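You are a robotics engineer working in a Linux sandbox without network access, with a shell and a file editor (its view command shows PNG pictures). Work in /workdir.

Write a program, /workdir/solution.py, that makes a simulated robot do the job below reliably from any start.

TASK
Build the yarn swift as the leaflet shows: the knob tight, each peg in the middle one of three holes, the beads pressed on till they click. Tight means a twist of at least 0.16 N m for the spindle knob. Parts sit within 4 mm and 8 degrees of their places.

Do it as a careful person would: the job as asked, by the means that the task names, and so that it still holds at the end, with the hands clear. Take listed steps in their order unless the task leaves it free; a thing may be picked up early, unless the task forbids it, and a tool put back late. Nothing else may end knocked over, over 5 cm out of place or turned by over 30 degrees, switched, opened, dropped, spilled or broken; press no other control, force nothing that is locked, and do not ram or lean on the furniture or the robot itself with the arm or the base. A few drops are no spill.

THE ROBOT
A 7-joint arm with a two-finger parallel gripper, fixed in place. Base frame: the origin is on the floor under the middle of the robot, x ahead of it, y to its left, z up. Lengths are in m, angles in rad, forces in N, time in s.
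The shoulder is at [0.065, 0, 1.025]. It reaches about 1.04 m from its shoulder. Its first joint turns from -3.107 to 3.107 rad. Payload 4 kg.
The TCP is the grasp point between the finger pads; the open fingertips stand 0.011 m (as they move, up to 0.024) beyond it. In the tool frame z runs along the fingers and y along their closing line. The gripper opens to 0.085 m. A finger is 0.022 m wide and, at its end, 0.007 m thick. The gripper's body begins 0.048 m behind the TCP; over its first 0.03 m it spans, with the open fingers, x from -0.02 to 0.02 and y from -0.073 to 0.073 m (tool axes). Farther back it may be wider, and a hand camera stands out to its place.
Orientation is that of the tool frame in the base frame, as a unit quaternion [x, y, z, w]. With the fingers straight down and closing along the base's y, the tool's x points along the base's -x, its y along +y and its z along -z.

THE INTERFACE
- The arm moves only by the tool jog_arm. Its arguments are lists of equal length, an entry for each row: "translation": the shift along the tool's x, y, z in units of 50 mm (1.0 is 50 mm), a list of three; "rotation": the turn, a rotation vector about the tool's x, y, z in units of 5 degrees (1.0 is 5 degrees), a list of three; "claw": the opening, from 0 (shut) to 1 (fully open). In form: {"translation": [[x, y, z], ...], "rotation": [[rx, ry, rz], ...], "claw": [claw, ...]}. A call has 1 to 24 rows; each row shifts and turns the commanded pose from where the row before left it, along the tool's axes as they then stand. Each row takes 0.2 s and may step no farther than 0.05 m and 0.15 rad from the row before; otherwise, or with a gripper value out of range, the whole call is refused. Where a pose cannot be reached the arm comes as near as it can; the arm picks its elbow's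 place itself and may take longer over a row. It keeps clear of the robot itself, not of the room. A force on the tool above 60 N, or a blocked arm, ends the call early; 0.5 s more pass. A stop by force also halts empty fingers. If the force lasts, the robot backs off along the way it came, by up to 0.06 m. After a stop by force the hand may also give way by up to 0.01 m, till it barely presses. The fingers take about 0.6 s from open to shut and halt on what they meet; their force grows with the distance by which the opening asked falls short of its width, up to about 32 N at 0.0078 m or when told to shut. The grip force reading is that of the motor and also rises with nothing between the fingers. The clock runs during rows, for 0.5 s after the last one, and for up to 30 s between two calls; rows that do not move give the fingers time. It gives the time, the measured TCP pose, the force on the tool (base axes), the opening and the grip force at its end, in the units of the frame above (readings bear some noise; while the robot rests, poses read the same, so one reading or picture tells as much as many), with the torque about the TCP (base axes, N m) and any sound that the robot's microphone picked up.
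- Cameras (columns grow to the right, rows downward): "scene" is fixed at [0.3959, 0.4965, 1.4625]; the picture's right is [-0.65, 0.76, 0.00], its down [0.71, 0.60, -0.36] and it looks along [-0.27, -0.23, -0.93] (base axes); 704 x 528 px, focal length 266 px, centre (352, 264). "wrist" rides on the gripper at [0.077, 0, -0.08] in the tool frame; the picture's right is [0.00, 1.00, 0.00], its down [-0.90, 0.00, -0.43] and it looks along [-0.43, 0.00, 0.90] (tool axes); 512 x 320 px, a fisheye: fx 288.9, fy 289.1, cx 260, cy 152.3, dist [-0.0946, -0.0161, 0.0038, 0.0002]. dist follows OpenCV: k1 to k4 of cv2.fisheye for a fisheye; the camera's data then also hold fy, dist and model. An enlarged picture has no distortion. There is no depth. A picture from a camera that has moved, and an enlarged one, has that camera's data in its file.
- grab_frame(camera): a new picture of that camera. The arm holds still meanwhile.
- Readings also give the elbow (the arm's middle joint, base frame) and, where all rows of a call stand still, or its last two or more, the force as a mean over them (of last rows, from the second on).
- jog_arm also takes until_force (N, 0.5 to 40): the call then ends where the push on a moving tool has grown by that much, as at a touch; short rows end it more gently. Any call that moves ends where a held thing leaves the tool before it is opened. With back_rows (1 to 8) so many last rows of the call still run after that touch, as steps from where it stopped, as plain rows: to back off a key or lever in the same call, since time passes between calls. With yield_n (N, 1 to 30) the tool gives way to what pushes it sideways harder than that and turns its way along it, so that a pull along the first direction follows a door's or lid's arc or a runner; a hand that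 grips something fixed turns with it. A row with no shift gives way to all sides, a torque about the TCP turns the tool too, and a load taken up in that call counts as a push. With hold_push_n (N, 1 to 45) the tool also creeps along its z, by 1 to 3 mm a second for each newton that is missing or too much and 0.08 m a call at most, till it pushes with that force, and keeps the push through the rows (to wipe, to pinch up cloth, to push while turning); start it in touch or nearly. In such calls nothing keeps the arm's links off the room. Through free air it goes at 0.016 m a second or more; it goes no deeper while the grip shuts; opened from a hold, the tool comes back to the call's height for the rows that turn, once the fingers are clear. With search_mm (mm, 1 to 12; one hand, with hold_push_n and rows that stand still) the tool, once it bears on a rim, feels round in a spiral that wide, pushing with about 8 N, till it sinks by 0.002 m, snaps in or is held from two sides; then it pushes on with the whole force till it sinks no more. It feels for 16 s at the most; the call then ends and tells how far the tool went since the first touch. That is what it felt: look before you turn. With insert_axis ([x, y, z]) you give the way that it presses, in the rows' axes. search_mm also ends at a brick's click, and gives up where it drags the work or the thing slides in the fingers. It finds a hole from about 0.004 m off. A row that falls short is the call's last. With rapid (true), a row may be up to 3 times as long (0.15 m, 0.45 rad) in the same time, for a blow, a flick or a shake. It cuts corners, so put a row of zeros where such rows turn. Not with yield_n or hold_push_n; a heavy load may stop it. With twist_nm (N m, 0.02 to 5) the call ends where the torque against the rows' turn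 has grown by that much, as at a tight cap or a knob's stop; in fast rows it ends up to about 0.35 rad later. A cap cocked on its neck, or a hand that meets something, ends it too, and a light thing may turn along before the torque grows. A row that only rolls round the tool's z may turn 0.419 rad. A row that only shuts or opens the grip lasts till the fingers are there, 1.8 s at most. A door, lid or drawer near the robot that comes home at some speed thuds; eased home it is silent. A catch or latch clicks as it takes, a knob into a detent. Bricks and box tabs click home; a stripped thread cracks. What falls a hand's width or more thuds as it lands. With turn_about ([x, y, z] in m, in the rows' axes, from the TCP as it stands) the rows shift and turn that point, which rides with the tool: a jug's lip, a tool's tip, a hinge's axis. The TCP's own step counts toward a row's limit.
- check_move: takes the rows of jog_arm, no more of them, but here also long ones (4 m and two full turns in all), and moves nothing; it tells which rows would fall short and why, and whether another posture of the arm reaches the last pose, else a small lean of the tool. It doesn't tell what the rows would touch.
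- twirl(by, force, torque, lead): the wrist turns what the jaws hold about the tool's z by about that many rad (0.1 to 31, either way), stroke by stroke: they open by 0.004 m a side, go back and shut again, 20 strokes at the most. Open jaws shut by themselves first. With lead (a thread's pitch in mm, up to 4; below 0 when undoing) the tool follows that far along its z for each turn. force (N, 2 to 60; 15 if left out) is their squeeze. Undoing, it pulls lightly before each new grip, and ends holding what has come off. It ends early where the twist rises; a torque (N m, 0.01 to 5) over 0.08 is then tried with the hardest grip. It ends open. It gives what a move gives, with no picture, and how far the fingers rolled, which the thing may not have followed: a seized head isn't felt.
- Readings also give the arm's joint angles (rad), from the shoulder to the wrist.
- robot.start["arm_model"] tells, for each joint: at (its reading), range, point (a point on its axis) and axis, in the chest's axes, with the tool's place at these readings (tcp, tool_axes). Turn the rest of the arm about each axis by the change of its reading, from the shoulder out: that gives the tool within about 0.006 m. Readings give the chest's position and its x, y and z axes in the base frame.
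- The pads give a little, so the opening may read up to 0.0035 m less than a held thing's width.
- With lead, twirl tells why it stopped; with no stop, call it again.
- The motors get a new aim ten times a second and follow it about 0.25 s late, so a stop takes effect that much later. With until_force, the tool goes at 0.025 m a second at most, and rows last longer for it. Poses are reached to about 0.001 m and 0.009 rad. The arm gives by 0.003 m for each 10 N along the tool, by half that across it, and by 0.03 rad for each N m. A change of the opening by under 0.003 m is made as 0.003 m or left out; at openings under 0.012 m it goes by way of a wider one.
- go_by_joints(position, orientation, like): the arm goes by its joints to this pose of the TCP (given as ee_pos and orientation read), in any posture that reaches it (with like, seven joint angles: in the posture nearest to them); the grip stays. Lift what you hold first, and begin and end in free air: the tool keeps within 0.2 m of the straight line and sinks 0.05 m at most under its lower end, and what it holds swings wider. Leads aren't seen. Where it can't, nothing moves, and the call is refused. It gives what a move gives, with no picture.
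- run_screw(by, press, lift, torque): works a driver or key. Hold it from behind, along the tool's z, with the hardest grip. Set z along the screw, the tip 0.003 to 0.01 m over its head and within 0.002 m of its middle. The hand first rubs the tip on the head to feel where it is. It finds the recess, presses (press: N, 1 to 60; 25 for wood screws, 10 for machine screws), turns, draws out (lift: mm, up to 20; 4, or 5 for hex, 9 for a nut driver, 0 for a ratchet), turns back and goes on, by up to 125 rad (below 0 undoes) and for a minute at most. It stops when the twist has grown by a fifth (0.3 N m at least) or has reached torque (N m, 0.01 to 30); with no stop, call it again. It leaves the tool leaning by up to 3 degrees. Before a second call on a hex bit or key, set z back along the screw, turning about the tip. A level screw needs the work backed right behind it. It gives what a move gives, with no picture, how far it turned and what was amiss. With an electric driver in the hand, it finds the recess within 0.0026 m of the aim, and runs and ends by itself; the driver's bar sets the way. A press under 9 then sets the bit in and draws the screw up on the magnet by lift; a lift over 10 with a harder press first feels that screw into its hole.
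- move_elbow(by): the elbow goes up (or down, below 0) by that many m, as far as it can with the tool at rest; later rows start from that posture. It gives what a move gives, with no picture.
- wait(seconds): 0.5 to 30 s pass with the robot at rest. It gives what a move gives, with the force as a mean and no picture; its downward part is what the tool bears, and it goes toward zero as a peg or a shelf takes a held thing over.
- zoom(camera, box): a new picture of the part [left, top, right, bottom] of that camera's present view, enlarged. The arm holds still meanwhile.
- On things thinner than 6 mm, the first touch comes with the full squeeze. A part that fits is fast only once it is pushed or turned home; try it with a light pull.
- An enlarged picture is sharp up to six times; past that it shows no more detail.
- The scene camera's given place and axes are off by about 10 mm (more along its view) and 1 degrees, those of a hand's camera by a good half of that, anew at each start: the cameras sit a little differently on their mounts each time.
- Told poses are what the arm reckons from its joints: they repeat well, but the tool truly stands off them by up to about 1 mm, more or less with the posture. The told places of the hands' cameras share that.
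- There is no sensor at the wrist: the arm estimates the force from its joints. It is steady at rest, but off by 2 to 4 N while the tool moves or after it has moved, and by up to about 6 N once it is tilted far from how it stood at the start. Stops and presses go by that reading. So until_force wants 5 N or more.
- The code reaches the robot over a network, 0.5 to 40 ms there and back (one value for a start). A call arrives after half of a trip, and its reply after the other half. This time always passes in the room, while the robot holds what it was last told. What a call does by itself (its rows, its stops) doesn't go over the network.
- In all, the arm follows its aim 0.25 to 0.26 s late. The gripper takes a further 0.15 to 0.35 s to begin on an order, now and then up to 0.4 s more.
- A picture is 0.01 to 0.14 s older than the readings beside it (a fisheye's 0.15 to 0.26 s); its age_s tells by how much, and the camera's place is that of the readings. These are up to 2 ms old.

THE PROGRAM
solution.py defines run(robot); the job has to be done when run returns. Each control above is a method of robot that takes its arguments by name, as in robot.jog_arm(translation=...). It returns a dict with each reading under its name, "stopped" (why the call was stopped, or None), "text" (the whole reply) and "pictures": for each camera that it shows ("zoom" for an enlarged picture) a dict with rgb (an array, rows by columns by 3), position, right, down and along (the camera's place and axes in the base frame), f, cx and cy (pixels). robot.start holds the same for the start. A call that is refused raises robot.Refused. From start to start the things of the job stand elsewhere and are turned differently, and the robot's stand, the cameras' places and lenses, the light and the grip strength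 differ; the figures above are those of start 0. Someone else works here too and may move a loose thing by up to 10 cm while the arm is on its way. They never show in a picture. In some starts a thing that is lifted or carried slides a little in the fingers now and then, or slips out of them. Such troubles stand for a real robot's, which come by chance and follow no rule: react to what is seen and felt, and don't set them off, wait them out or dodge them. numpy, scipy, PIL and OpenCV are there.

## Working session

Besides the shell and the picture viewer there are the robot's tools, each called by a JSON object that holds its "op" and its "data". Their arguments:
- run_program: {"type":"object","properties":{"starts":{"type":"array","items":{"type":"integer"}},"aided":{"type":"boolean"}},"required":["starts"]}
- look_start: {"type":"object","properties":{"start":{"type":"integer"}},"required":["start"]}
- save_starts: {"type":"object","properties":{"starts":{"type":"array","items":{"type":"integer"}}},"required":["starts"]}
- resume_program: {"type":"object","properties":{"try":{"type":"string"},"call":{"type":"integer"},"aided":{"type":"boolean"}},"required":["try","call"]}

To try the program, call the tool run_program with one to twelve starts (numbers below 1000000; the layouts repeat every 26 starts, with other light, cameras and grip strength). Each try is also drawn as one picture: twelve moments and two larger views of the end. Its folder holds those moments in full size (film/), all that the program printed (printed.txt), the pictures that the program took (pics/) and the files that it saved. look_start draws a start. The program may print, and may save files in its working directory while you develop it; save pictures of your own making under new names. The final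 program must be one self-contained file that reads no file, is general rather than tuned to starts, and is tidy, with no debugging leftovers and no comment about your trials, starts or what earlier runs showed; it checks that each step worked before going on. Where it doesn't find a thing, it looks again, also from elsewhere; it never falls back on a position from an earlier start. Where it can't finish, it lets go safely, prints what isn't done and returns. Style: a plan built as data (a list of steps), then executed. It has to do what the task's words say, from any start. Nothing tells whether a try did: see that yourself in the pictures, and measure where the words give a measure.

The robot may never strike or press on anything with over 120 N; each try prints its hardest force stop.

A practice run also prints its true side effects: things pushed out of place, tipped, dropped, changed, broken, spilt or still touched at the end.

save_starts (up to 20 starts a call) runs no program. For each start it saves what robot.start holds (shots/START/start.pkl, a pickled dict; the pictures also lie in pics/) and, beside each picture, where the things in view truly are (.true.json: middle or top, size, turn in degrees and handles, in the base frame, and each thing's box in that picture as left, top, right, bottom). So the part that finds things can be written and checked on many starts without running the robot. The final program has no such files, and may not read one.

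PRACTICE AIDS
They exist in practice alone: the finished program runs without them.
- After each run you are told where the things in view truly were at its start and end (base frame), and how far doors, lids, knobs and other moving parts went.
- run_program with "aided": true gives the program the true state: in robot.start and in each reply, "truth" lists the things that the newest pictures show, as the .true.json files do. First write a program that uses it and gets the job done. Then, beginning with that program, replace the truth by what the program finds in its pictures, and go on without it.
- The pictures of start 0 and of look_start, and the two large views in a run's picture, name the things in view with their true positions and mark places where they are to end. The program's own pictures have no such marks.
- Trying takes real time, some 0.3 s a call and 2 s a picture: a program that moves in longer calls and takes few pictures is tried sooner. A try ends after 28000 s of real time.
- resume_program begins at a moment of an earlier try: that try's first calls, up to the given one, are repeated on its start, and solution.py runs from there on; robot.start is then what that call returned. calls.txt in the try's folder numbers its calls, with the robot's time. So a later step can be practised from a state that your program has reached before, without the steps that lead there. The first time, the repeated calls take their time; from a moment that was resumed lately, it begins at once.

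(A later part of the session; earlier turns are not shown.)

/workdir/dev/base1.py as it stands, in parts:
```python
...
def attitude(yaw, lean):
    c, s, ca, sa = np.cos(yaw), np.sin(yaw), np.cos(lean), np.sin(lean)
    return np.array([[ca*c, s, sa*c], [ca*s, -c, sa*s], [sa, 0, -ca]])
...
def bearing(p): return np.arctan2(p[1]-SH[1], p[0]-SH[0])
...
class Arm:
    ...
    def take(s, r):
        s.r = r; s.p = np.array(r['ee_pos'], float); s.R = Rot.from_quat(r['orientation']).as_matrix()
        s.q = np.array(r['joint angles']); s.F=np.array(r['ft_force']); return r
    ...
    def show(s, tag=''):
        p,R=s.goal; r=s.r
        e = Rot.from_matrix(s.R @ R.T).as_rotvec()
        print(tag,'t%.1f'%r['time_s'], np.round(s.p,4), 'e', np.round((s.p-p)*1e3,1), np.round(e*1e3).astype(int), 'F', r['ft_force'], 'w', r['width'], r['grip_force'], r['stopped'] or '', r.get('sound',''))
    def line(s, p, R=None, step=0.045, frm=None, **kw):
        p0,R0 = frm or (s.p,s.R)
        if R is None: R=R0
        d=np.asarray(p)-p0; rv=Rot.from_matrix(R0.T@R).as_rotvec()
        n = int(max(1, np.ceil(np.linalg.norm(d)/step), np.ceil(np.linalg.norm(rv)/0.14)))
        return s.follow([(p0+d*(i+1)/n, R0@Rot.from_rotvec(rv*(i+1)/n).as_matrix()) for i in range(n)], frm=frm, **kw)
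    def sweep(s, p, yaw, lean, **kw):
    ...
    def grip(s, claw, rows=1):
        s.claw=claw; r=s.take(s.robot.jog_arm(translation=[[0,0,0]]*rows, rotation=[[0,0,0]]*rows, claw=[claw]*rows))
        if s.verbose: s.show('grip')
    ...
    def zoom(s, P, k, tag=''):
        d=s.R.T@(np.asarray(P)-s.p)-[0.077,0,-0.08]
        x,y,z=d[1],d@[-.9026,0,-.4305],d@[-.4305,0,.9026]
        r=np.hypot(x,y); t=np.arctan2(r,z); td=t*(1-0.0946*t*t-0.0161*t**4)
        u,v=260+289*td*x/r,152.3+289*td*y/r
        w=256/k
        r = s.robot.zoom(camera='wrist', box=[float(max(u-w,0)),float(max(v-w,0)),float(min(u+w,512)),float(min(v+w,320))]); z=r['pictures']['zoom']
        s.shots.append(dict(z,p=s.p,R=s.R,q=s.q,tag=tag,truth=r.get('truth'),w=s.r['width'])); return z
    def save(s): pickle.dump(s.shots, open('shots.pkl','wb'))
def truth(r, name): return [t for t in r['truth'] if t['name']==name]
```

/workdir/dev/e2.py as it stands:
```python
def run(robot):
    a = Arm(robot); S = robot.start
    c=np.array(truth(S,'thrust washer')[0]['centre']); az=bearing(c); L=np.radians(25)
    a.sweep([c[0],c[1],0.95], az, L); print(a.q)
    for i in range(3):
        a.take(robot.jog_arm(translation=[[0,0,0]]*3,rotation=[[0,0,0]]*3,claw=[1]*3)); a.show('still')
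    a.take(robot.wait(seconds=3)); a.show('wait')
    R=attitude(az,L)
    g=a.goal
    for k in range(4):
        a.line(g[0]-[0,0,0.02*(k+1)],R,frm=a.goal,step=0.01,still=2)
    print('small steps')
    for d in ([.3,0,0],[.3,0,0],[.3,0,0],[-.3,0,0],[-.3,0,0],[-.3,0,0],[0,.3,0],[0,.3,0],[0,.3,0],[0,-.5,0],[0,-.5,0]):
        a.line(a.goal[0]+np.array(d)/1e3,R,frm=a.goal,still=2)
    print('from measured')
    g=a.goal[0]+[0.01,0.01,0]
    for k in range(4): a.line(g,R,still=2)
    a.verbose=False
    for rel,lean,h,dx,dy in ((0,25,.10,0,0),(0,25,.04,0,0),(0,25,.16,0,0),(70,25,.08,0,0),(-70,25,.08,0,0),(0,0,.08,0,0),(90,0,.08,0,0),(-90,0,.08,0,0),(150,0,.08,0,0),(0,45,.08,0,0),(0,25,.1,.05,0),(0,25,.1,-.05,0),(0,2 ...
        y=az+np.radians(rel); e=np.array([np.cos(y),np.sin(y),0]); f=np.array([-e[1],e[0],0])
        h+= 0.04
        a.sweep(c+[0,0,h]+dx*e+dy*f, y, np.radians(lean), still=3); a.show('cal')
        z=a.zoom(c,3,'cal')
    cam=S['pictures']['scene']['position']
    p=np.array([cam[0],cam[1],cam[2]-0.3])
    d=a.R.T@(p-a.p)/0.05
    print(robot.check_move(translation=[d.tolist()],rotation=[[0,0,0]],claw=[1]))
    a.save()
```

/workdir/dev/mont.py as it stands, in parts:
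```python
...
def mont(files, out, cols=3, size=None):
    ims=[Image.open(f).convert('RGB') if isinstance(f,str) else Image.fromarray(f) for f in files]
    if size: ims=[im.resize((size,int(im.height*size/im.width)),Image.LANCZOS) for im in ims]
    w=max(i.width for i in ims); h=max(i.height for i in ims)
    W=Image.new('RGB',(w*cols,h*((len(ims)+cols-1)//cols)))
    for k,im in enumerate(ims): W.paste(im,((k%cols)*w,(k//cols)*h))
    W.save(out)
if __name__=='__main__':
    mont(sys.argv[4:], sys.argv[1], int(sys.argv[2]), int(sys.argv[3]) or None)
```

{"op": "run_program", "data": {"starts": [0], "aided": true}}

```text
start 0: the program ran to its end; ended at 85 s after 55 calls; force stops 0; side effects: none; picture: runs/005_start0/film.png
truly, at the start (base frame, m): swift base middle [0.361, 0.499, 0.794], turned 44.0 degrees; ball bearing middle [0.427, 0.255, 0.745], turned 151.0 degrees; thrust washer middle [0.475, 0.172, 0.744], turned 26.0 degrees; brass collar middle [0.431, 0.381, 0.746], turned -102.0 degrees; pale arm middle [0.242, 0.42, 0.751], turned -42.0 degrees; dark arm middle [0.168, 0.381, 0.751], turned -42.0 degrees; yarn peg middle [0.571, 0.198, 0.795], turned 159.0 degrees; yarn rest disc middle [0.28, 0.619, 0.745], turned 57.0 degrees; yarn peg middle [0.589, 0.245, 0.795], turned 159.0 degrees; yarn rest disc middle [0.183, 0.705, 0.745], turned -26.0 degrees; yarn peg middle [0.618, 0.18, 0.795], turned 159.0 degrees; yarn rest disc middle [0.233, 0.546, 0.745], turned 42.0 degrees; yarn peg middle [0.636, 0.227, 0.795], turned 159.0 degrees; yarn rest disc middle [0.074, 0.616, 0.745], turned -55.0 degrees; spindle knob middle [0.485, 0.331, 0.749], turned -41.0 degrees; peg bead middle [0.154, 0.608, 0.75], turned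 49.0 degrees
truly, at the end (base frame, m): swift base middle [0.361, 0.499, 0.794], turned 44.0 degrees; ball bearing middle [0.427, 0.255, 0.745], turned 151.0 degrees; thrust washer middle [0.475, 0.172, 0.744], turned 26.0 degrees; brass collar middle [0.431, 0.381, 0.746], turned -102.0 degrees; pale arm middle [0.242, 0.42, 0.751], turned -42.0 degrees; dark arm middle [0.168, 0.381, 0.751], turned -42.0 degrees; yarn peg middle [0.571, 0.198, 0.795], turned 159.0 degrees; yarn rest disc middle [0.28, 0.619, 0.745], turned 57.0 degrees; yarn peg middle [0.589, 0.245, 0.795], turned 159.0 degrees; yarn rest disc middle [0.183, 0.705, 0.745], turned -26.0 degrees; yarn peg middle [0.618, 0.18, 0.795], turned 159.0 degrees; yarn rest disc middle [0.233, 0.546, 0.745], turned 42.0 degrees; yarn peg middle [0.636, 0.227, 0.795], turned 159.0 degrees; yarn rest disc middle [0.074, 0.616, 0.745], turned -55.0 degrees; spindle knob middle [0.485, 0.331, 0.749], turned -41.0 degrees; peg bead middle [0.154, 0.608, 0.75], turned 49.0 degrees
 -5] F [1.4, -0.4, 1.6] w 0.0852 0.0  
cal t84.6 [0.4943 0.1254 0.8844] e [ 0.2 -0.4  0.4] [ 2  1 -5] F [0.9, -0.4, 0.3] w 0.0852 0.1  
{'stopped': None, 'text': 'every row is in reach', 'every row is in reach': '', 'truth': [{'name': 'swift base', 'centre': [0.361, 0.499, 0.794], 'size': [0.15, 0.15, 0.108], 'yaw': 44.0, 'tilt': 0, 'foot_top_z': [0.74, 0.848]}, {'name': 'ball bearing', 'centre': [0.427, 0.255, 0.745], 'size': [0.04, 0.04, 0.011], 'yaw': 151.0, 'tilt': 0, 'foot_top_z': [0.74, 0.751]}, {'name': 'thrust washer', 'centre': [0.475, 0.172, 0.744], 'size': [0.05, 0.05, 0.009], 'yaw': 26.0, 'tilt': 0, 'foot_top_z': [0.74, 0.749]}, {'name': 'brass collar', 'centre': [0.431, 0.381, 0.746], 'size': [0.036, 0.036, 0.012], 'yaw':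 -102.0, 'tilt': 0, 'foot_top_z': [0.74, 0.752]}, {'name': 'pale arm', 'centre': [0.242, 0.42, 0.751], 'size': [0.4, 0.03, 0.022], 'yaw': -42.0, 'tilt': 0, 'foot_top_z': [0.74, 0.762]}, {'name': 'dark arm', 'centre': [0.168, 0.381, 0.751], 'size': [0.4, 0.03, 0.022], 'yaw': -42.0, 'tilt': 0, 'foot_top_z': [0.74, 0.762]}, {'name': 'yarn peg', 'centre': [0.571, 0.198, 0.795], 'size': [0.014, 0.014, 0.101], 'yaw': 159.0, 'tilt': 0, 'foot_top_z': [0.745, 0.846]}, {'name': 'yarn rest disc', 'centre': [0.28, 0.619, 0.745], 'size': [0.048, 0.048, 0.01], 'yaw': 57.0, 'tilt': 0, 'foot_top_z': [0.74, 0.75]}, {'name': 'yarn peg', 'centre': [0.589, 0.245, 0.795], 'size': [0.014, 0.014, 0.101], 'yaw': 159.0, 'tilt': 0, 'foot_top_z': [0.745, 0.846]}, {'name': 'yarn rest disc', 'centre': [0.183, 0.705, 0.745], 'size': [0.048, 0.048, 0.01], 'yaw': -26.0, 'tilt': 0, 'foot_top_z': [0.74, 0.75]}, {'name': 'yarn peg', 'centre': [0.618, 0.18, 0.795], 'size': [0.014, 0.014, 0.101], 'yaw': 159.0, 'tilt': 0, 'foot_top_z': [0.745, 0.846]}, {'name': 'yarn rest disc', 'centre': [0.233, 0.546, 0.745], 'size': [0.048, 0.048, 0.01], 'yaw': 42.0, 'tilt': 0, 'foot_top_z': [0.74, 0.75]}, {'name': 'yarn peg', 'centre': [0.636, 0.227, 0.795], 'size': [0.014, 0.014, 0.101], 'yaw': 159.0, 'tilt': 0, 'foot_top_z': [0.745, 0.846]}, {'name': 'yarn rest disc', 'centre': [0.074, 0.616, 0.745], 'size': [0.048, 0.048, 0.01], 'yaw': -55.0, 'tilt': 0, 'foot_top_z': [0.74, 0.75]}, {'name': 'spindle knob', 'centre': [0.485, 0.331, 0.749], 'size': [0.034, 0.034, 0.018], 'yaw': -41.0, 'tilt': 0, 'foot_top_z': [0.74, 0.758]}, {'name': 'peg bead', 'centre': [0.154, 0.608, 0.75], 'size': [0.022, 0.022, 0.02], 'yaw': 49.0, 'tilt': 0, 'foot_top_z': [0.74, 0.76]}], 'pictures': {}}
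```

```bash
cd /workdir; head -42 runs/005_start0/printed.txt | cut -c1-130
```

```text
 t5.0 [0.4753 0.1712 0.9507] e [ 0.3 -0.8  0.7] [-3  0  2] F [1.2, -0.7, -0.6] w 0.0852 0.0  
[ 0.745  0.197  0.422  2.103 -0.237  0.433  0.241]
still t6.1 [0.475  0.1719 0.9505] e [ 0.  -0.1  0.5] [-3  0  2] F [1.2, 0.7, 1.1] w 0.0852 0.1  
still t7.2 [0.475  0.1719 0.9505] e [ 0.  -0.1  0.5] [-3  0  2] F [1.2, 0.6, 1.2] w 0.0852 0.0  
still t8.3 [0.475  0.1719 0.9505] e [ 0.  -0.1  0.5] [-3  0  2] F [1.3, 0.6, 1.2] w 0.0852 0.2  
wait t11.8 [0.475  0.1719 0.9505] e [ 0.  -0.1  0.5] [-3  0  2] F [1.2, 0.7, 1.1] w 0.0852 0.1  
 t13.3 [0.475  0.1713 0.9309] e [ 0.  -0.7  0.9] [-3  0  2] F [1.2, -1.8, 1.4] w 0.0852 0.1  
 t14.9 [0.4745 0.1712 0.9107] e [-0.5 -0.8  0.7] [-3  0  2] F [1.6, -0.7, 2.4] w 0.0852 0.1  
 t16.4 [0.475  0.1714 0.8912] e [ 0.  -0.6  1.2] [-3  0  2] F [1.0, -0.2, 1.1] w 0.0852 0.0  
 t17.7 [0.4752 0.1711 0.8709] e [ 0.2 -0.9  0.9] [-3  0  2] F [1.0, 0.2, 0.5] w 0.0852 0.0  
small steps
 t18.8 [0.4753 0.1711 0.8711] e [ 0.  -0.9  1.1] [-3  0  2] F [1.0, 0.0, 0.6] w 0.0852 0.1  
 t19.9 [0.4753 0.1711 0.8711] e [-0.3 -0.9  1.1] [-3  0  2] F [1.1, 0.0, 0.7] w 0.0852 0.1  
 t21.1 [0.4758 0.1718 0.871 ] e [-0.1 -0.2  1. ] [-3  0  2] F [0.4, 0.1, 1.0] w 0.0852 0.1  
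 t22.2 [0.4758 0.1718 0.8711] e [ 0.2 -0.2  1.1] [-3  0  2] F [0.3, 0.1, 0.9] w 0.0852 0.0  
 t23.3 [0.4754 0.1711 0.8714] e [ 0.1 -0.9  1.4] [-3  0  2] F [1.4, 0.6, 1.0] w 0.0852 0.1  
 t24.4 [0.4753 0.1711 0.8713] e [ 0.3 -0.9  1.3] [-3  0  2] F [1.5, 0.8, 1.2] w 0.0852 0.1  
 t25.6 [0.4753 0.1711 0.8713] e [ 0.3 -1.2  1.3] [-3  0  2] F [1.4, 0.8, 1.2] w 0.0852 0.1  
 t26.7 [0.4747 0.1718 0.8714] e [-0.3 -0.8  1.4] [-3  0  2] F [1.3, 0.4, 0.7] w 0.0852 0.1  
 t27.8 [0.4747 0.1718 0.8713] e [-0.3 -1.1  1.3] [-3  0  2] F [1.3, 0.4, 0.8] w 0.0852 0.1  
 t28.9 [0.4747 0.1718 0.8713] e [-0.3 -0.6  1.3] [-3  0  2] F [1.4, 0.5, 0.7] w 0.0852 0.2  
 t30.0 [0.4753 0.1712 0.8712] e [ 0.3 -0.7  1.2] [-3  0  2] F [1.7, 0.6, 1.2] w 0.0852 0.0  
from measured
 t31.1 [0.4847 0.1822 0.8695] e [-0.3  0.3 -0.5] [-3  0  2] F [0.0, -2.1, 1.6] w 0.0852 0.1  
 t32.3 [0.4852 0.1814 0.8706] e [ 0.2 -0.5  0.6] [-3  0 -6] F [2.4, -2.4, 1.2] w 0.0852 0.0  
 t33.4 [0.4848 0.1823 0.8703] e [-0.2  0.4  0.3] [ 5 -1  2] F [1.6, -1.8, -1.4] w 0.0852 0.1  
 t34.5 [0.4854 0.1814 0.8692] e [ 0.4 -0.5 -0.8] [ 5 -1  2] F [0.3, -0.8, -0.4] w 0.0852 0.1  
cal t35.8 [0.4745 0.1724 0.8843] e [-0.5  0.4  0.3] [-3 -2 -4] F [-0.7, -0.2, 0.8] w 0.0852 0.2  
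cal t37.4 [0.475  0.1721 0.8244] e [0.  0.1 0.4] [1 5 5] F [1.6, -0.5, 0.5] w 0.0852 0.0  
cal t39.1 [0.4748 0.1717 0.9437] e [-0.2 -0.3 -0.3] [-1 -2 -4] F [2.5, -0.3, -1.1] w 0.0852 0.0  
cal t42.4 [0.4748 0.1722 0.8639] e [-0.2  0.2 -0.1] [ 2 -2 -4] F [0.5, -0.1, -0.6] w 0.0852 0.0  
cal t47.4 [0.4751 0.1723 0.8646] e [0.1 0.3 0.6] [-1 -5  7] F [-0.8, -1.2, 0.3] w 0.0852 0.1  
cal t50.5 [0.4752 0.1714 0.8639] e [ 0.2 -0.6 -0.1] [ 3  7 -4] F [0.3, 0.8, 0.3] w 0.0852 0.1  
cal t54.3 [0.4752 0.1725 0.8637] e [ 0.2  0.5 -0.3] [-3 -1  0] F [-0.9, -0.7, 0.7] w 0.0852 0.1  
cal t60.9 [0.4753 0.1722 0.8638] e [ 0.3  0.2 -0.2] [ 0 -7  1] F [0.0, 0.2, 1.4] w 0.0852 0.0  
cal t69.2 [0.4754 0.1722 0.8636] e [ 0.4  0.2 -0.4] [ 0  6 -5] F [-1.2, 0.3, 0.3] w 0.0852 0.0  
cal t76.2 [0.4749 0.1722 0.8631] e [-0.1  0.2 -0.9] [3 1 0] F [2.3, -0.8, 1.1] w 0.0852 0.1  
cal t79.6 [0.5217 0.1913 0.8843] e [0.5 0.2 0.3] [-5 -5  4] F [0.2, -2.1, 1.6] w 0.0852 0.0  
cal t81.3 [0.4284 0.1529 0.8848] e [-0.4  0.   0.8] [3 1 4] F [0.9, -0.5, 0.4] w 0.0852 0.0  
cal t82.9 [0.4482 0.2365 0.8831] e [ 0.  -0.2 -0.9] [ 2  1 -5] F [1.4, -0.4, 1.6] w 0.0852 0.0  
cal t84.6 [0.4943 0.1254 0.8844] e [ 0.2 -0.4  0.4] [ 2  1 -5] F [0.9, -0.4, 0.3] w 0.0852 0.1  
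{'stopped': None, 'text': 'every row is in reach', 'every row is in reach': '', 'truth': [{'name': 'swift base', 'centre': [0.361,
```

```bash
cd /workdir; cat > dev/vis0.py <<'E'
import numpy as np, cv2, pickle
from scipy.spatial.transform import Rotation as Rot
from scipy.optimize import least_squares
UP=np.array([0,0,1.0])
class View:
    def __init__(s, pic, mount=np.zeros(6)):
        s.pic=pic; s.rgb=np.asarray(pic['rgb'])
        s.told=Rot.from_matrix(np.column_stack([pic['right'],pic['down'],pic['along']])).as_matrix()
        s.remount(mount); s._g={}
    def remount(s,m):
        s.eye=np.asarray(s.pic['position'])+s.told@m[:3]; s.axes=s.told@Rot.from_rotvec(m[3:]).as_matrix()
    def project(s,P):
        c=s.pic; d=(np.asarray(P)-s.eye)@s.axes; x,y,z=d[...,0],d[...,1],d[...,2]
        if c.get('model')=='fisheye':
            r=np.hypot(x,y)+1e-12; t=np.arctan2(r,z); k=c['dist']; t2=t*t
            g=t*(1+t2*(k[0]+t2*(k[1]+t2*(k[2]+t2*k[3]))))/r
        else: g=1/np.maximum(z,1e-6)
        return np.stack([c['cx']+c['f']*g*x,c['cy']+c.get('fy',c['f'])*g*y],-1)
    def grad(s,sig):
        if sig not in s._g:
            im=cv2.GaussianBlur(np.sqrt(s.rgb.astype(np.float32))*16,(0,0),sig)
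            s._g[sig]=(cv2.Sobel(im,-1,1,0)/8*sig,cv2.Sobel(im,-1,0,1)/8*sig)
        return s._g[sig]
def sample(im,uv):
    uv=np.asarray(uv,np.float32)
    return cv2.remap(im,uv[...,0]-OFF,uv[...,1]-OFF,cv2.INTER_LINEAR,borderMode=cv2.BORDER_CONSTANT)
OFF=np.float32(0.0)
def circle(c,r,n=72):
    a=np.arange(n)*2*np.pi/n; e=np.stack([np.cos(a),np.sin(a),0*a],1)
    return c+r*e, np.cross(UP,e)
def normals(v,P,T):
    uv=v.project(P); t=v.project(P+1e-4*T)-uv; t/=np.linalg.norm(t,axis=-1,keepdims=True)+1e-12
    return uv,np.stack([t[...,1],-t[...,0]],-1)
def search(v,P,T,reach,sig=1.5):
    uv,n=normals(v,P,T); c=P.mean(0); J=(v.project(c+np.eye(3)[:2]*1e-3)-v.project(c))*1e3
    step=sig/np.linalg.norm(J,axis=1).max(); k=int(reach/step)
    G=np.stack(np.meshgrid(*[np.arange(-k,k+1)*step]*2),-1).reshape(-1,2); G=G[np.hypot(*G.T)<=reach]
    gx,gy=v.grad(sig); S=[]
    for i in range(0,len(G),8000):
        q=uv[None]+(G[i:i+8000]@J)[:,None]; a,b=sample(gx,q),sample(gy,q)
        e=np.linalg.norm(a*n[:,:1]+b*n[:,1:],axis=-1)-np.linalg.norm(a*n[:,1:]-b*n[:,:1],axis=-1)
        S.append(np.tanh(e/12).mean(1))
    S=np.concatenate(S); i=S.argmax(); return np.r_[G[i],0],S[i]
def edges(v,P,T,w,sig=1.0):
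    uv,n=normals(v,P,T); o=np.arange(-w-.5,w+.51,.5); q=uv[:,None]+o[None,:,None]*n[:,None]
    gx,gy=v.grad(sig); m=np.linalg.norm(sample(gx,q)*n[:,None,:1]+sample(gy,q)*n[:,None,1:],axis=-1)
    pk=(m[:,1:-1]>=m[:,:-2])&(m[:,1:-1]>m[:,2:])
    i=(pk*m[:,1:-1]*np.exp(-(o[1:-1]/w)**2)).argmax(1)+1; k=np.arange(len(P))
    a,b,c=m[k,i-1],m[k,i],m[k,i+1]; ok=pk[k,i-1]&(b>2.5)
    d=o[i]+.25*(a-c)/np.minimum(a-2*b+c,-1e-6)*ok
    return uv+d[:,None]*n,n,ok,b
def refine(v,model,x,ws=(4,3,2,2)):
    x=np.array(x,float)
    for w in ws:
        P,T=model(x); E,n,ok,b=edges(v,P,T,w)
        f=lambda y:((v.project(model(y)[0])-E)*n).sum(1)[ok]
        x=least_squares(f,x,loss='cauchy',f_scale=0.5,x_scale=1e-3).x
    r=f(x); return x,(np.abs(r)<1).sum()/len(P),np.median(np.abs(r))
def draw(v,P,k=1):
    im=cv2.resize(v.rgb,None,fx=k,fy=k,interpolation=cv2.INTER_CUBIC)
    for u in v.project(P): cv2.circle(im,tuple(np.round((u+.5)*k-.5).astype(int).tolist()),1,(255,0,255),-1)
    return im
def cat(*L): return np.vstack([l[0] for l in L]),np.vstack([l[1] for l in L])
E
cat > dev/t1.py <<'E'
import sys; sys.path.insert(0,'dev')
from vis0 import *; from mont import mont
np.set_printoptions(precision=2,suppress=True,linewidth=150)
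S=pickle.load(open('runs/005_start0/shots.pkl','rb'))
c=np.array([.475,.172,.749]); V=[View(s) for s in S]
ring=lambda c,r=.025,h=.0052: cat(circle(c,r),circle(c,h,36))
obs=[]
for v in V:
    d,s=search(v,*ring(c),0.015); x,q,res=refine(v,lambda x:ring(np.r_[x[:2],c[2]],x[2],x[3]),np.r_[(c+d)[:2],.025,.0052],ws=(6,4,3,2))
    obs.append(v.project(np.r_[x[:2],c[2]])); print(v.rgb.shape,v.pic['f'],'%.2f %.2f %.2f'%(s,q,res),(x[:2]-c[:2])*1e3,x[2:]*1e3)
for zfree in (0,1):
    def f(p):
        r=[]
        for v,o in zip(V,obs):
            v.remount(p[:6]); X=np.r_[p[6:8],p[8] if zfree else c[2]]; r.append((v.project(X)-o)/v.pic['f']*np.linalg.norm(v.eye-X)*1e3)
        return np.concatenate(r)
    sol=least_squares(f,np.r_[np.zeros(6),c],x_scale=1e-3); print(sol.x*1e3); print(sol.fun.reshape(-1,2).T, sol.fun.std())
    if not zfree: m=sol.x[:6]
for v in V:
    v.remount(m); x,q,res=refine(v,lambda x:ring(np.r_[x[:2],c[2]],x[2],x[3]),np.r_[sol.x[6:8],.025,.0052],ws=(6,4,3,2)); print(x[2:]*1e3,end=' ')
print(repr(m*1e3))
for s,v in list(zip(S,V))[:3]: print((s['R'].T@v.told*1e3), s['R'].T@(s['position']-s['p'])*1e3)
mont([v.rgb for v in V[:8]],'tmp/m.png',4,380)
E
python3 dev/t1.py
```

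```text
(512, 512, 3) 758.6 1.00 1.00 0.11 [-2.08 -2.11] [24.76  4.94]
(512, 512, 3) 741.6 0.97 1.00 0.18 [-1.66 -2.15] [24.58  4.99]
(512, 512, 3) 768.3 0.99 1.00 0.14 [-2.56 -2.51] [24.89  4.74]
(512, 512, 3) 753.6 0.99 1.00 0.12 [-0.55 -1.72] [24.69  4.96]
(512, 512, 3) 753.6 0.99 1.00 0.13 [-2.58 -0.68] [24.66  4.97]
(512, 512, 3) 777.1 0.95 0.98 0.10 [-2.6  -2.09] [24.75  4.98]
(512, 512, 3) 778.8 0.98 1.00 0.10 [ 0.06 -2.12] [24.74  4.98]
(512, 512, 3) 778.8 0.97 1.00 0.13 [-2.37  0.62] [24.79  5.01]
(512, 512, 3) 778.8 0.99 1.00 0.09 [ 0.48 -0.42] [24.73  4.98]
(512, 512, 3) 693.2 1.00 1.00 0.10 [-1.22 -2.01] [24.63  4.91]
(512, 512, 3) 692.8 0.99 0.97 0.09 [-1.42 -1.91] [24.82  4.9 ]
(512, 512, 3) 781.8 1.00 1.00 0.10 [-3.16 -2.15] [24.68  4.92]
(512, 512, 3) 657.6 0.99 0.99 0.10 [-2.11 -1.18] [24.78  4.9 ]
(512, 512, 3) 705.2 0.99 0.94 0.14 [-1.98 -2.7 ] [24.81  4.91]
[ -0.67   0.06  -3.53   7.09  -0.21   4.41 473.68 171.15 749.  ]
[[-0.01 -0.23 -0.18  0.13  0.04 -0.02 -0.12  0.22 -0.02 -0.1   0.17  0.14 -0.09  0.08]
 [-0.   -0.23 -0.08  0.09  0.01  0.12  0.08  0.02  0.05  0.05  0.13 -0.33  0.01  0.08]] 0.12975530210776368
[ -0.65  -0.09  -3.45   6.72  -0.3    4.43 473.7  171.16 748.71]
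[[-0.01 -0.24 -0.17  0.15  0.02 -0.02 -0.1   0.19 -0.02 -0.1   0.18  0.14 -0.15  0.13]
 [ 0.   -0.21 -0.09  0.12  0.03  0.06  0.04 -0.03  0.03  0.12  0.08 -0.28  0.01  0.09]] 0.12567889398784485
[25.09  5.  ] [25.01  5.08] [25.15  4.79] [25.03  5.03] [25.01  5.04] [25.06  5.04] [25.04  5.03] [25.09  5.07] [25.03  5.04] [24.99  4.98] [25.09  4.95] [25.06  4.99] [25.09  4.96] [25.13  4.98] array([-0.67,  0.06, -3.53,  7.09, -0.21,  4.41])
[[   0.02 -902.23 -431.26]
 [1000.      0.97   -1.97]
 [   2.2  -431.26  902.22]] [ 76.28   0.45 -80.16]
[[  -1.87 -902.27 -431.16]
 [1000.     -1.32   -1.57]
 [   0.85 -431.17  902.27]] [ 75.95   0.74 -79.72]
[[   0.61 -902.35 -431.  ]
 [1000.      1.43   -1.57]
 [   2.04 -431.    902.35]] [ 76.     0.51 -79.94]
```

View /workdir/tmp/m.png

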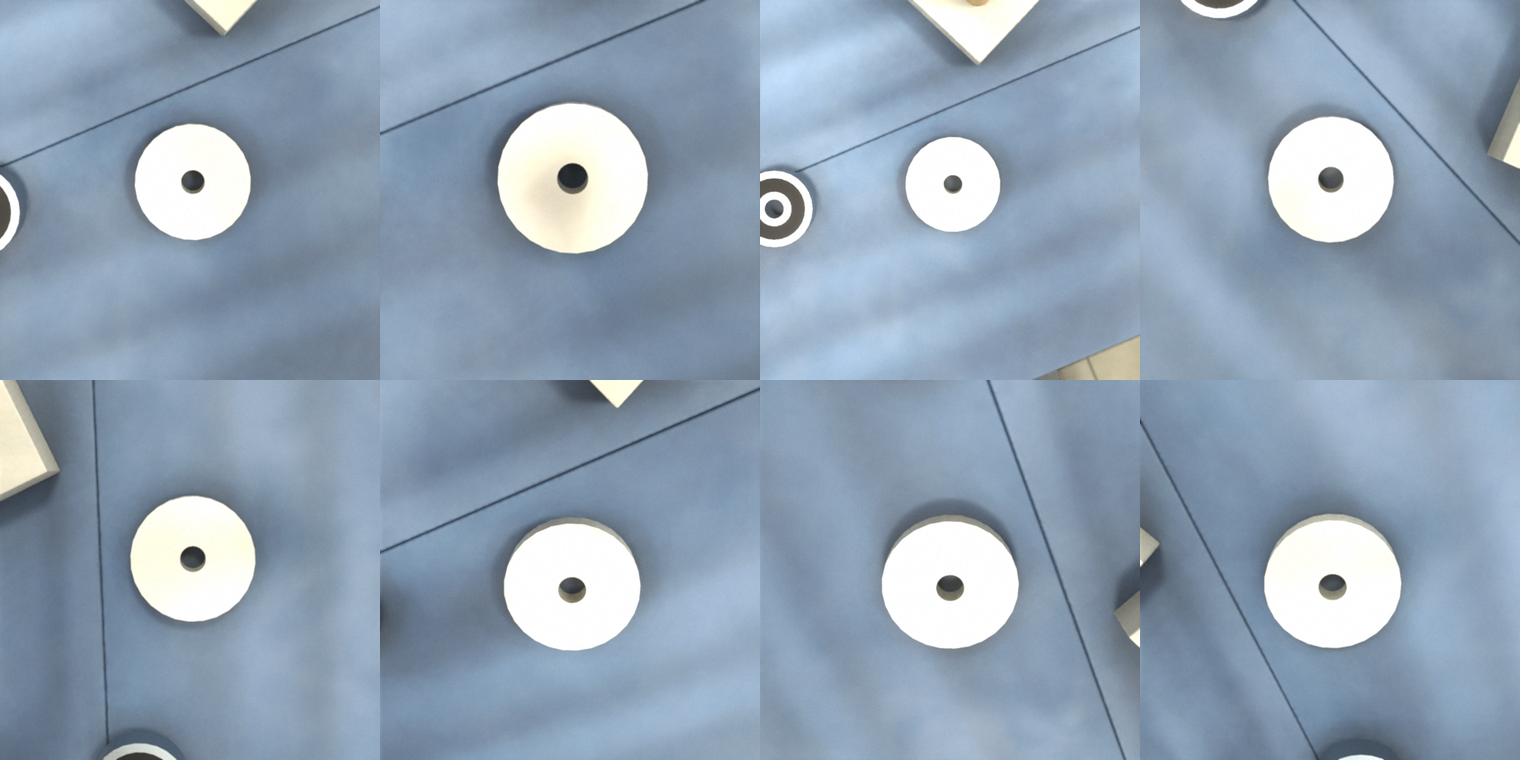

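```bash
cd /workdir; cat > dev/t2.py <<'E'
import sys; sys.path.insert(0,'dev')
from vis0 import *
np.set_printoptions(precision=2,suppress=True,linewidth=150)
S=pickle.load(open('runs/005_start0/shots.pkl','rb'))+[s for s in pickle.load(open('runs/004_start0/shots.pkl','rb')) if 'dist' in s]
A=np.vstack([np.hstack([s['R'],np.eye(3)]) for s in S]); b=np.concatenate([s['position']-s['p'] for s in S])
x=np.linalg.lstsq(A,b,rcond=None)[0]; print(x*1e3)
M=Rot.from_matrix([s['R'].T@View(s).told for s in S]).mean(); print(M.as_matrix()*1e3)
for s in S:
    v=View(s); print(s['p'],(s['position']-s['p']-s['R']@x[:3])*1e3, Rot.from_matrix(v.told@M.inv().as_matrix()@s['R'].T).as_rotvec()*1e3)
E
python3 dev/t2.py
```

```text
[ 76.92  -0.01 -79.93  -0.52  -0.71  -0.41]
[[  -0.15 -902.81 -430.05]
 [1000.     -0.08   -0.17]
 [   0.12 -430.05  902.81]]
[0.47 0.17 0.88] [-0.45 -0.68 -0.06] [1.16 1.94 1.03]
[0.47 0.17 0.82] [-0.44 -1.   -0.6 ] [ 0.79  1.68 -1.25]
[0.47 0.17 0.94] [-0.58 -0.8  -0.38] [0.9  1.52 1.5 ]
[0.47 0.17 0.86] [-0.48 -0.85 -0.1 ] [1.36 1.74 0.8 ]
[0.48 0.17 0.86] [-0.5  -0.83 -0.51] [1.01 2.65 0.04]
[0.48 0.17 0.86] [-0.51 -0.72 -0.63] [ 0.26  0.94 -0.73]
[0.48 0.17 0.86] [-0.42 -0.79 -0.31] [1.5  0.54 1.06]
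[0.48 0.17 0.86] [-0.57 -0.79 -0.64] [ 2.75  1.6  -0.55]
[0.48 0.17 0.86] [-0.57 -0.79 -0.19] [0.83 0.09 0.92]
[0.47 0.17 0.86] [-0.54 -0.71 -0.41] [1.07 1.14 0.09]
[0.52 0.19 0.88] [-0.56 -0.47 -0.13] [-0.02  1.14 -0.  ]
[0.43 0.15 0.88] [-0.93 -0.61 -0.35] [-0.67  1.34  0.06]
[0.45 0.24 0.88] [-0.49 -0.56 -0.24] [-0.75  0.92 -0.55]
[0.49 0.13 0.88] [-0.49 -0.46 -0.44] [-0.68  1.13 -0.76]
[0.33 0.5  0.88] [-0.46 -0.53 -0.67] [ 0.19  1.5  -0.44]
[0.4  0.27 0.84] [-0.67 -0.64 -0.42] [0.25 1.03 1.25]
[0.45 0.19 0.83] [-0.26 -0.69 -0.54] [0.7  0.31 0.52]
[0.4  0.39 0.84] [-0.51 -0.81 -0.35] [ 1.64  1.22 -0.72]
[0.46 0.34 0.84] [-0.22 -0.58 -0.41] [-0.26  0.82 -0.18]
[0.55 0.22 0.89] [-0.5  -0.78 -0.49] [0.72 1.83 0.47]
[0.21 0.42 0.84] [-0.43 -0.8  -0.37] [ 1.43  1.45 -0.11]
[0.14 0.38 0.84] [-0.53 -0.7  -0.59] [ 1.17  1.13 -0.94]
[0.13 0.6  0.84] [-0.55 -0.61 -0.31] [0.78 1.89 0.05]
[0.25 0.62 0.84] [-0.75 -0.88 -0.68] [0.85 1.32 1.63]
```

```bash
cd /workdir; cat > dev/e3.py <<'E'
def run(robot):
    a = Arm(robot); S = robot.start; a.verbose=False; D=np.radians
    def look(c, rel, lean, dist, k, tag):
        y=bearing(c)+D(rel); R=attitude(y,D(lean))
        p=np.array(c)-R@(np.array([0.077,0,-0.08])+dist*np.array([-.2,0,.98]))
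        if a.p[2]<0.93: a.line([a.p[0],a.p[1],0.93])
        a.sweep([p[0],p[1],max(p[2],0.93)],y,D(lean)); a.line(p,R,still=3); a.zoom(c,k,tag)
    g=lambda n,i=0: np.array(truth(S,n)[i]['centre'])
    for rel,lean in ((0,25),(100,-20),(-100,-20)):
        look(g('swift base'),rel,lean,0.24,2.2,'base'); a.zoom(g('swift base')+[0,0,.04],5,'tip')
    for rel,lean in ((0,25),(100,-20),(-100,-20)): look(g('peg bead'),rel,lean,0.22,6,'bead')
    for rel,lean in ((0,25),(100,-20),(-100,-20)): look(g('spindle knob'),rel,lean,0.22,6,'knob')
    for n in ('pale arm','dark arm'):
        c=g(n); y=D(truth(S,n)[0]['yaw']); e=np.array([np.cos(y),np.sin(y),0])
        for s in (-.14,0,.14): look(c+s*e,0,25,0.2,2.5,n)
    for rel,lean in ((0,25),(100,-20),(-100,-20)): look(g('yarn peg')+[0,0,.02],rel,lean,0.24,3,'peg')
    a.verbose=True
    for w,lean in ((.05,25),(.05,0),(.022,0),(.085,0)):
        p=np.array([.42,.09+.03,.80]); p=np.array([.53,.42,.80])
        a.line([a.p[0],a.p[1],0.93]); a.claw=w/.085; a.sweep([p[0],p[1],.93],bearing(p),D(lean)); a.line([p[0],p[1],.775],still=2)
        a.line([p[0],p[1],.745],step=0.001,until_force=5); print(a.r['text'][-200:]) if lean else 0
        a.take(robot.wait(seconds=0.5)); a.show('rest')
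    c=g('yarn peg'); y=bearing(c)+np.pi*0.6
    a.line([a.p[0],a.p[1],0.93]); a.claw=.4; a.sweep([c[0],c[1],.93],y,0); a.line([c[0],c[1],.835],still=1); a.grip(0); a.line([c[0],c[1],.92],step=.01,still=2)
    a.zoom([c[0],c[1],.86],3,'held')
    a.sweep([.5,.42,.93],2.5,0,still=2);  a.zoom([.5,.42,.87],3,'held')
    a.save()
E
cat dev/base1.py dev/e3.py > solution.py
```

```text
(no output)
```

{"op": "run_program", "data": {"starts": [0], "aided": true}}

```text
start 0: the program ran to its end; ended at 162 s after 103 calls; force stops 0; side effects: sw peg1 is still touched; picture: runs/006_start0/film.png
truly, at the start (base frame, m): swift base middle [0.361, 0.499, 0.794], turned 44.0 degrees; ball bearing middle [0.427, 0.255, 0.745], turned 151.0 degrees; thrust washer middle [0.475, 0.172, 0.744], turned 26.0 degrees; brass collar middle [0.431, 0.381, 0.746], turned -102.0 degrees; pale arm middle [0.242, 0.42, 0.751], turned -42.0 degrees; dark arm middle [0.168, 0.381, 0.751], turned -42.0 degrees; yarn peg middle [0.571, 0.198, 0.795], turned 159.0 degrees; yarn rest disc middle [0.28, 0.619, 0.745], turned 57.0 degrees; yarn peg middle [0.589, 0.245, 0.795], turned 159.0 degrees; yarn rest disc middle [0.183, 0.705, 0.745], turned -26.0 degrees; yarn peg middle [0.618, 0.18, 0.795], turned 159.0 degrees; yarn rest disc middle [0.233, 0.546, 0.745], turned 42.0 degrees; yarn peg middle [0.636, 0.227, 0.795], turned 159.0 degrees; yarn rest disc middle [0.074, 0.616, 0.745], turned -55.0 degrees; spindle knob middle [0.485, 0.331, 0.749], turned -41.0 degrees; peg bead middle [0.154, 0.608, 0.75], turned 49.0 degrees
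truly, at the end (base frame, m): swift base middle [0.361, 0.499, 0.794], turned 44.0 degrees; ball bearing middle [0.427, 0.255, 0.745], turned 151.0 degrees; thrust washer middle [0.475, 0.172, 0.744], turned 26.0 degrees; brass collar middle [0.431, 0.381, 0.746], turned -102.0 degrees; pale arm middle [0.242, 0.42, 0.751], turned -42.0 degrees; dark arm middle [0.168, 0.381, 0.751], turned -42.0 degrees; yarn peg middle [0.499, 0.421, 0.89], turned 173.0 degrees; yarn rest disc middle [0.28, 0.619, 0.745], turned 57.0 degrees; yarn peg middle [0.589, 0.245, 0.795], turned 159.0 degrees; yarn rest disc middle [0.183, 0.705, 0.745], turned -26.0 degrees; yarn peg middle [0.618, 0.18, 0.795], turned 159.0 degrees; yarn rest disc middle [0.233, 0.546, 0.745], turned 42.0 degrees; yarn rest disc middle [0.074, 0.616, 0.745], turned -55.0 degrees; spindle knob middle [0.485, 0.331, 0.749], turned -41.0 degrees; peg bead middle [0.154, 0.608, 0.75], turned 49.0 degrees; peg bead middle [0.205, 0.776, 0.75], turned -163.0 degrees
 0.4201 0.7632] e [ 0.8  0.1 18.2] [0 0 0] F [1.3, -0.5, 1.1] w 0.0503 0.1  
 t119.2 [0.5298 0.4199 0.9306] e [-1.  -0.2  0.6] [0 0 0] F [2.7, -0.5, 0.2] w 0.05 0.0  
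 t120.5 [0.5312 0.4199 0.9297] e [ 1.2 -0.1 -0.3] [4 0 1] F [-0.8, -0.6, 1.3] w 0.05 0.1  
 t122.2 [0.529  0.4197 0.7739] e [-1.  -0.3 -1.1] [0 0 2] F [-0.2, -1.1, -2.3] w 0.05 0.1  
 t126.2 [0.5295 0.4197 0.7609] e [-0.5 -0.3 15.9] [-2 -1  0] F [-2.5, -0.7, 0.2] w 0.0503 0.3 stopped in row 17: the force on the tool changed by as much as was asked; the commanded pose now lies on the row's line, as far along as the tool got 
rest t127.2 [0.5296 0.4198 0.7609] e [-0.4 -0.2 15.9] [0 0 0] F [-2.3, -0.7, -0.4] w 0.0503 0.4  
 t128.7 [0.5289 0.4205 0.9299] e [-0.7  0.7 -0.1] [ 1 -2  0] F [-1.8, -0.7, -0.9] w 0.05 0.2  
 t129.9 [0.5303 0.4201 0.9302] e [0.3 0.1 0.2] [-6  0  3] F [0.0, 0.0, -1.7] w 0.0219 0.1  
 t131.6 [0.5299 0.42   0.7745] e [-0.1  0.  -0.5] [0 0 0] F [-0.2, -0.7, 0.1] w 0.0219 0.0  
 t135.0 [0.5301 0.42   0.7639] e [ 0.1  0.  18.9] [0 0 0] F [1.1, -0.1, 1.9] w 0.0219 0.1 stopped in row 14: the force on the tool changed by as much as was asked; the commanded pose now lies on the row's line, as far along as the tool got 
rest t136.0 [0.5302 0.4201 0.7639] e [ 0.2  0.1 18.9] [0 0 0] F [1.1, -0.1, 1.7] w 0.0219 0.1  
 t138.1 [0.5305 0.4191 0.9295] e [ 0.3 -1.  -0.5] [0 0 0] F [0.1, 0.0, 0.0] w 0.0219 0.0  
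 t139.4 [0.5301 0.4202 0.9296] e [ 0.1  0.2 -0.4] [ 2  1 -8] F [1.0, -1.0, -0.4] w 0.0848 0.0  
 t141.9 [0.5296 0.4198 0.7762] e [-0.4 -0.2  1.2] [0 0 0] F [-0.4, -0.7, -0.7] w 0.0848 0.0  
 t149.2 [0.5299 0.4203 0.7508] e [-0.1  0.3  5.8] [-3  1  0] F [-1.2, -0.8, 1.8] w 0.0848 0.2 stopped in row 7: the force on the tool changed by as much as was asked; the commanded pose now lies on the row's line, as far along as the tool got 
rest t150.2 [0.53   0.4203 0.7509] e [0.  0.3 5.9] [0 0 0] F [-0.9, -0.8, 1.6] w 0.0848 0.3  
 t151.5 [0.5293 0.4197 0.9299] e [-0.7 -0.6 -0.1] [0 0 0] F [-0.4, 0.3, -1.7] w 0.0848 0.1  
 t154.5 [0.572  0.1991 0.9297] e [ 1.   1.1 -0.3] [0 0 4] F [0.9, -0.7, -2.9] w 0.034 0.2  
 t155.8 [0.5708 0.1973 0.8347] e [-0.2 -0.7 -0.3] [-1 -2 -2] F [0.2, -1.6, -0.3] w 0.0343 0.1  
grip t157.2 [0.5707 0.1973 0.8348] e [-0.3 -0.7 -0.2] [-1 -2 -2] F [0.0, -1.7, 0.1] w 0.0139 31.8  
 t159.9 [0.572  0.1979 0.9205] e [ 1.  -0.1  0.5] [0 0 0] F [0.4, 0.8, -1.7] w 0.0139 31.5  
 t162.0 [0.4991 0.4203 0.9294] e [-0.9  0.3 -0.6] [ 2  6 -4] F [-1.0, -0.5, 0.8] w 0.0139 31.9
```

```bash
cd /workdir; cat > dev/t3.py <<'E'
import sys; sys.path.insert(0,'dev')
from vis0 import *; from mont import mont
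np.set_printoptions(precision=2,suppress=True,linewidth=150)
S=pickle.load(open('runs/006_start0/shots.pkl','rb')); m=np.array([-0.67,0.06,-3.53,7.09,-0.21,4.41])/1e3
V={}
for s in S: V.setdefault(s['tag'],[]).append(View(s,m))
def side(v,c,hw,z0,z1,k):
    d=c[:2]-v.eye[:2]; d/=np.linalg.norm(d); e=np.array([d[1],-d[0],0])
    X,Z=np.meshgrid(np.arange(-hw,hw,1/k),np.arange(z1,z0,-1/k))
    im=sample(v.rgb,v.project(np.r_[c[:2],0]+X[...,None]*e/1e3+Z[...,None]*UP/1e3)).copy()
    for z in range(int(z0)//10*10+10,int(z1),10):
        y=int((z1-z)*k); cv2.line(im,(0,y),(12,y),(255,0,255),1); cv2.putText(im,str(z),(14,y+4),0,.4,(255,255,0),1)
    for x in range(-int(hw)//5*5+5,int(hw),5): u=int((x+hw)*k); cv2.line(im,(u,0),(u,8+8*(x==0)),(255,0,255),1)
    return im
if __name__=='__main__':
    mont([v.rgb for t in ('base','tip','bead','knob','peg') for v in V[t][:2]]+[v.rgb for v in V['held']],'tmp/m.png',4,390)
E
python3 dev/t3.py
```

```text
(no output)
```

View /workdir/tmp/m.png

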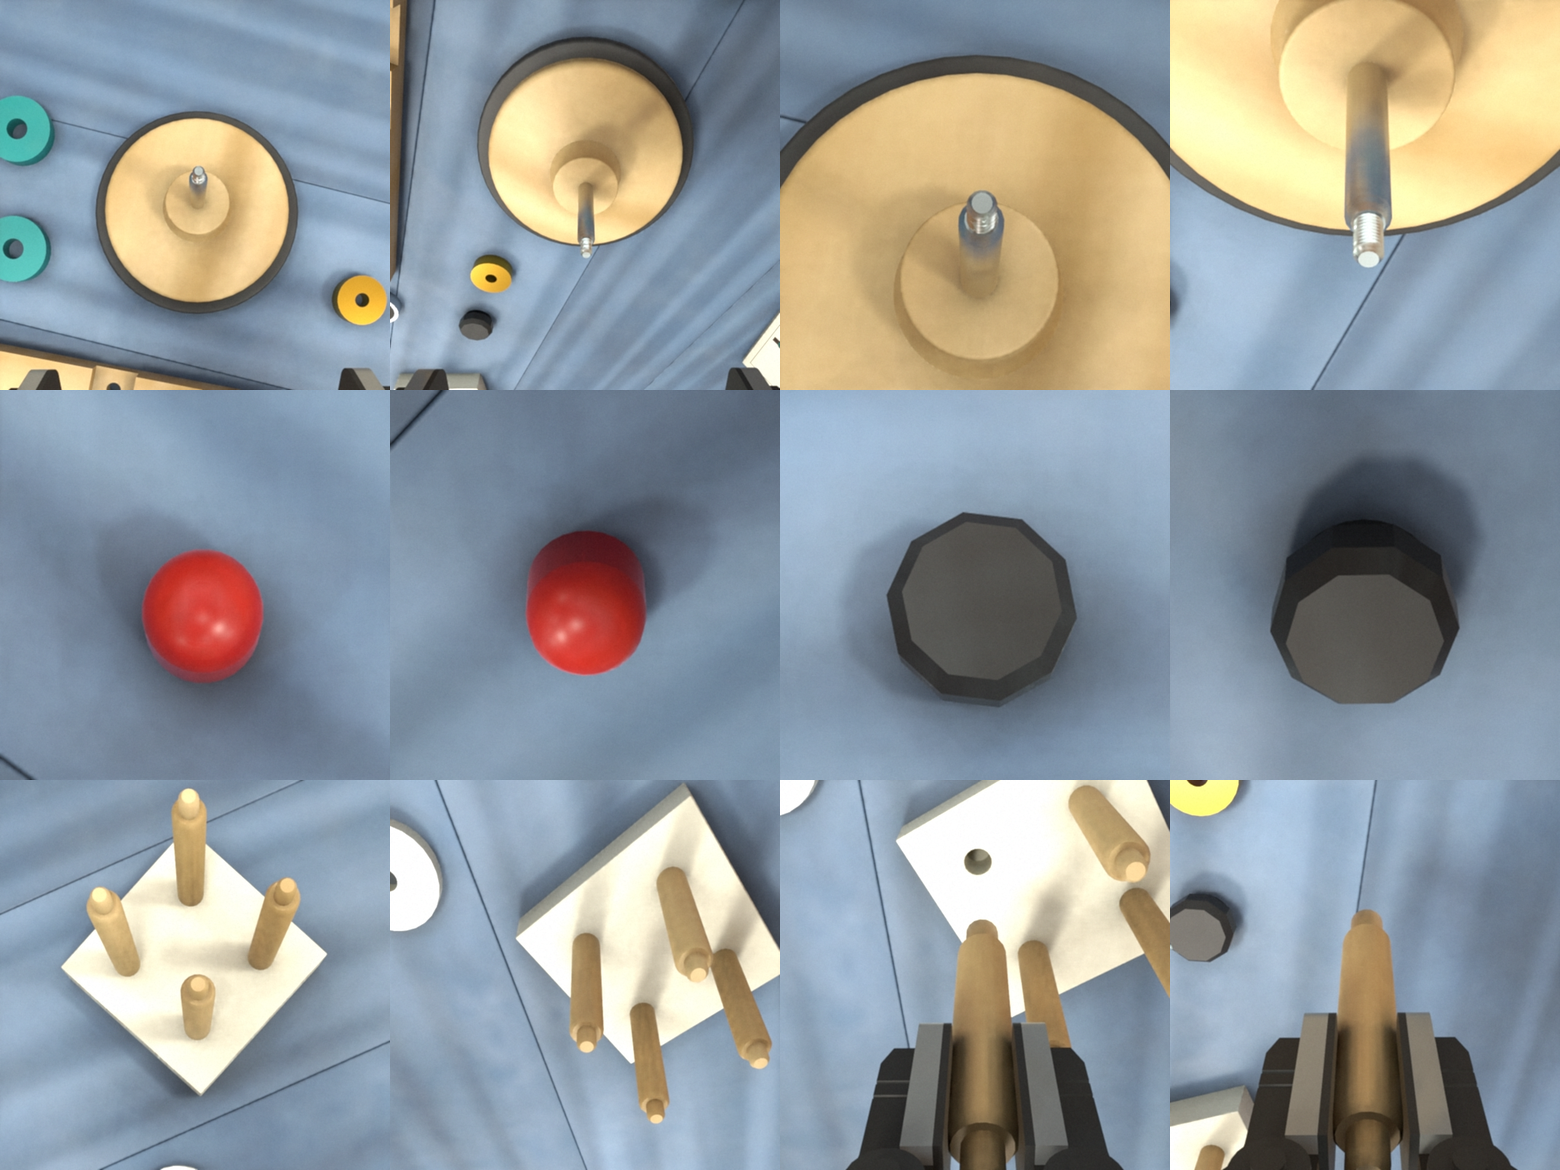

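```bash
cd /workdir; cat > dev/t4.py <<'E'
exec(open('dev/t3.py').read().replace("__main__","x"))
o=np.array([-.0008,-.0008,0])
b=np.array([.361,.499,0])+o
pg=np.array([.571,.198,0])+o
h=V['held'][1]; hp=h.pic['p']+[-.0005,-.0007,0]; dz=(hp[2]-.8348)*1e3
A=[side(V['base'][1],b,80,700,860,4), side(V['tip'][1],b,16,800,864,10),side(V['peg'][1],pg,16,750,857,6),side(h,hp,16,735+dz,842+dz,6),side(V['bead'][1],np.array([.154,.608,0])+o,16,720,784,10)]
print(dz)
cv2.imwrite('tmp/m.png',np.hstack([a[:640] for a in A])[...,::-1])
E
python3 dev/t4.py
```

```text
94.60000000000002
```

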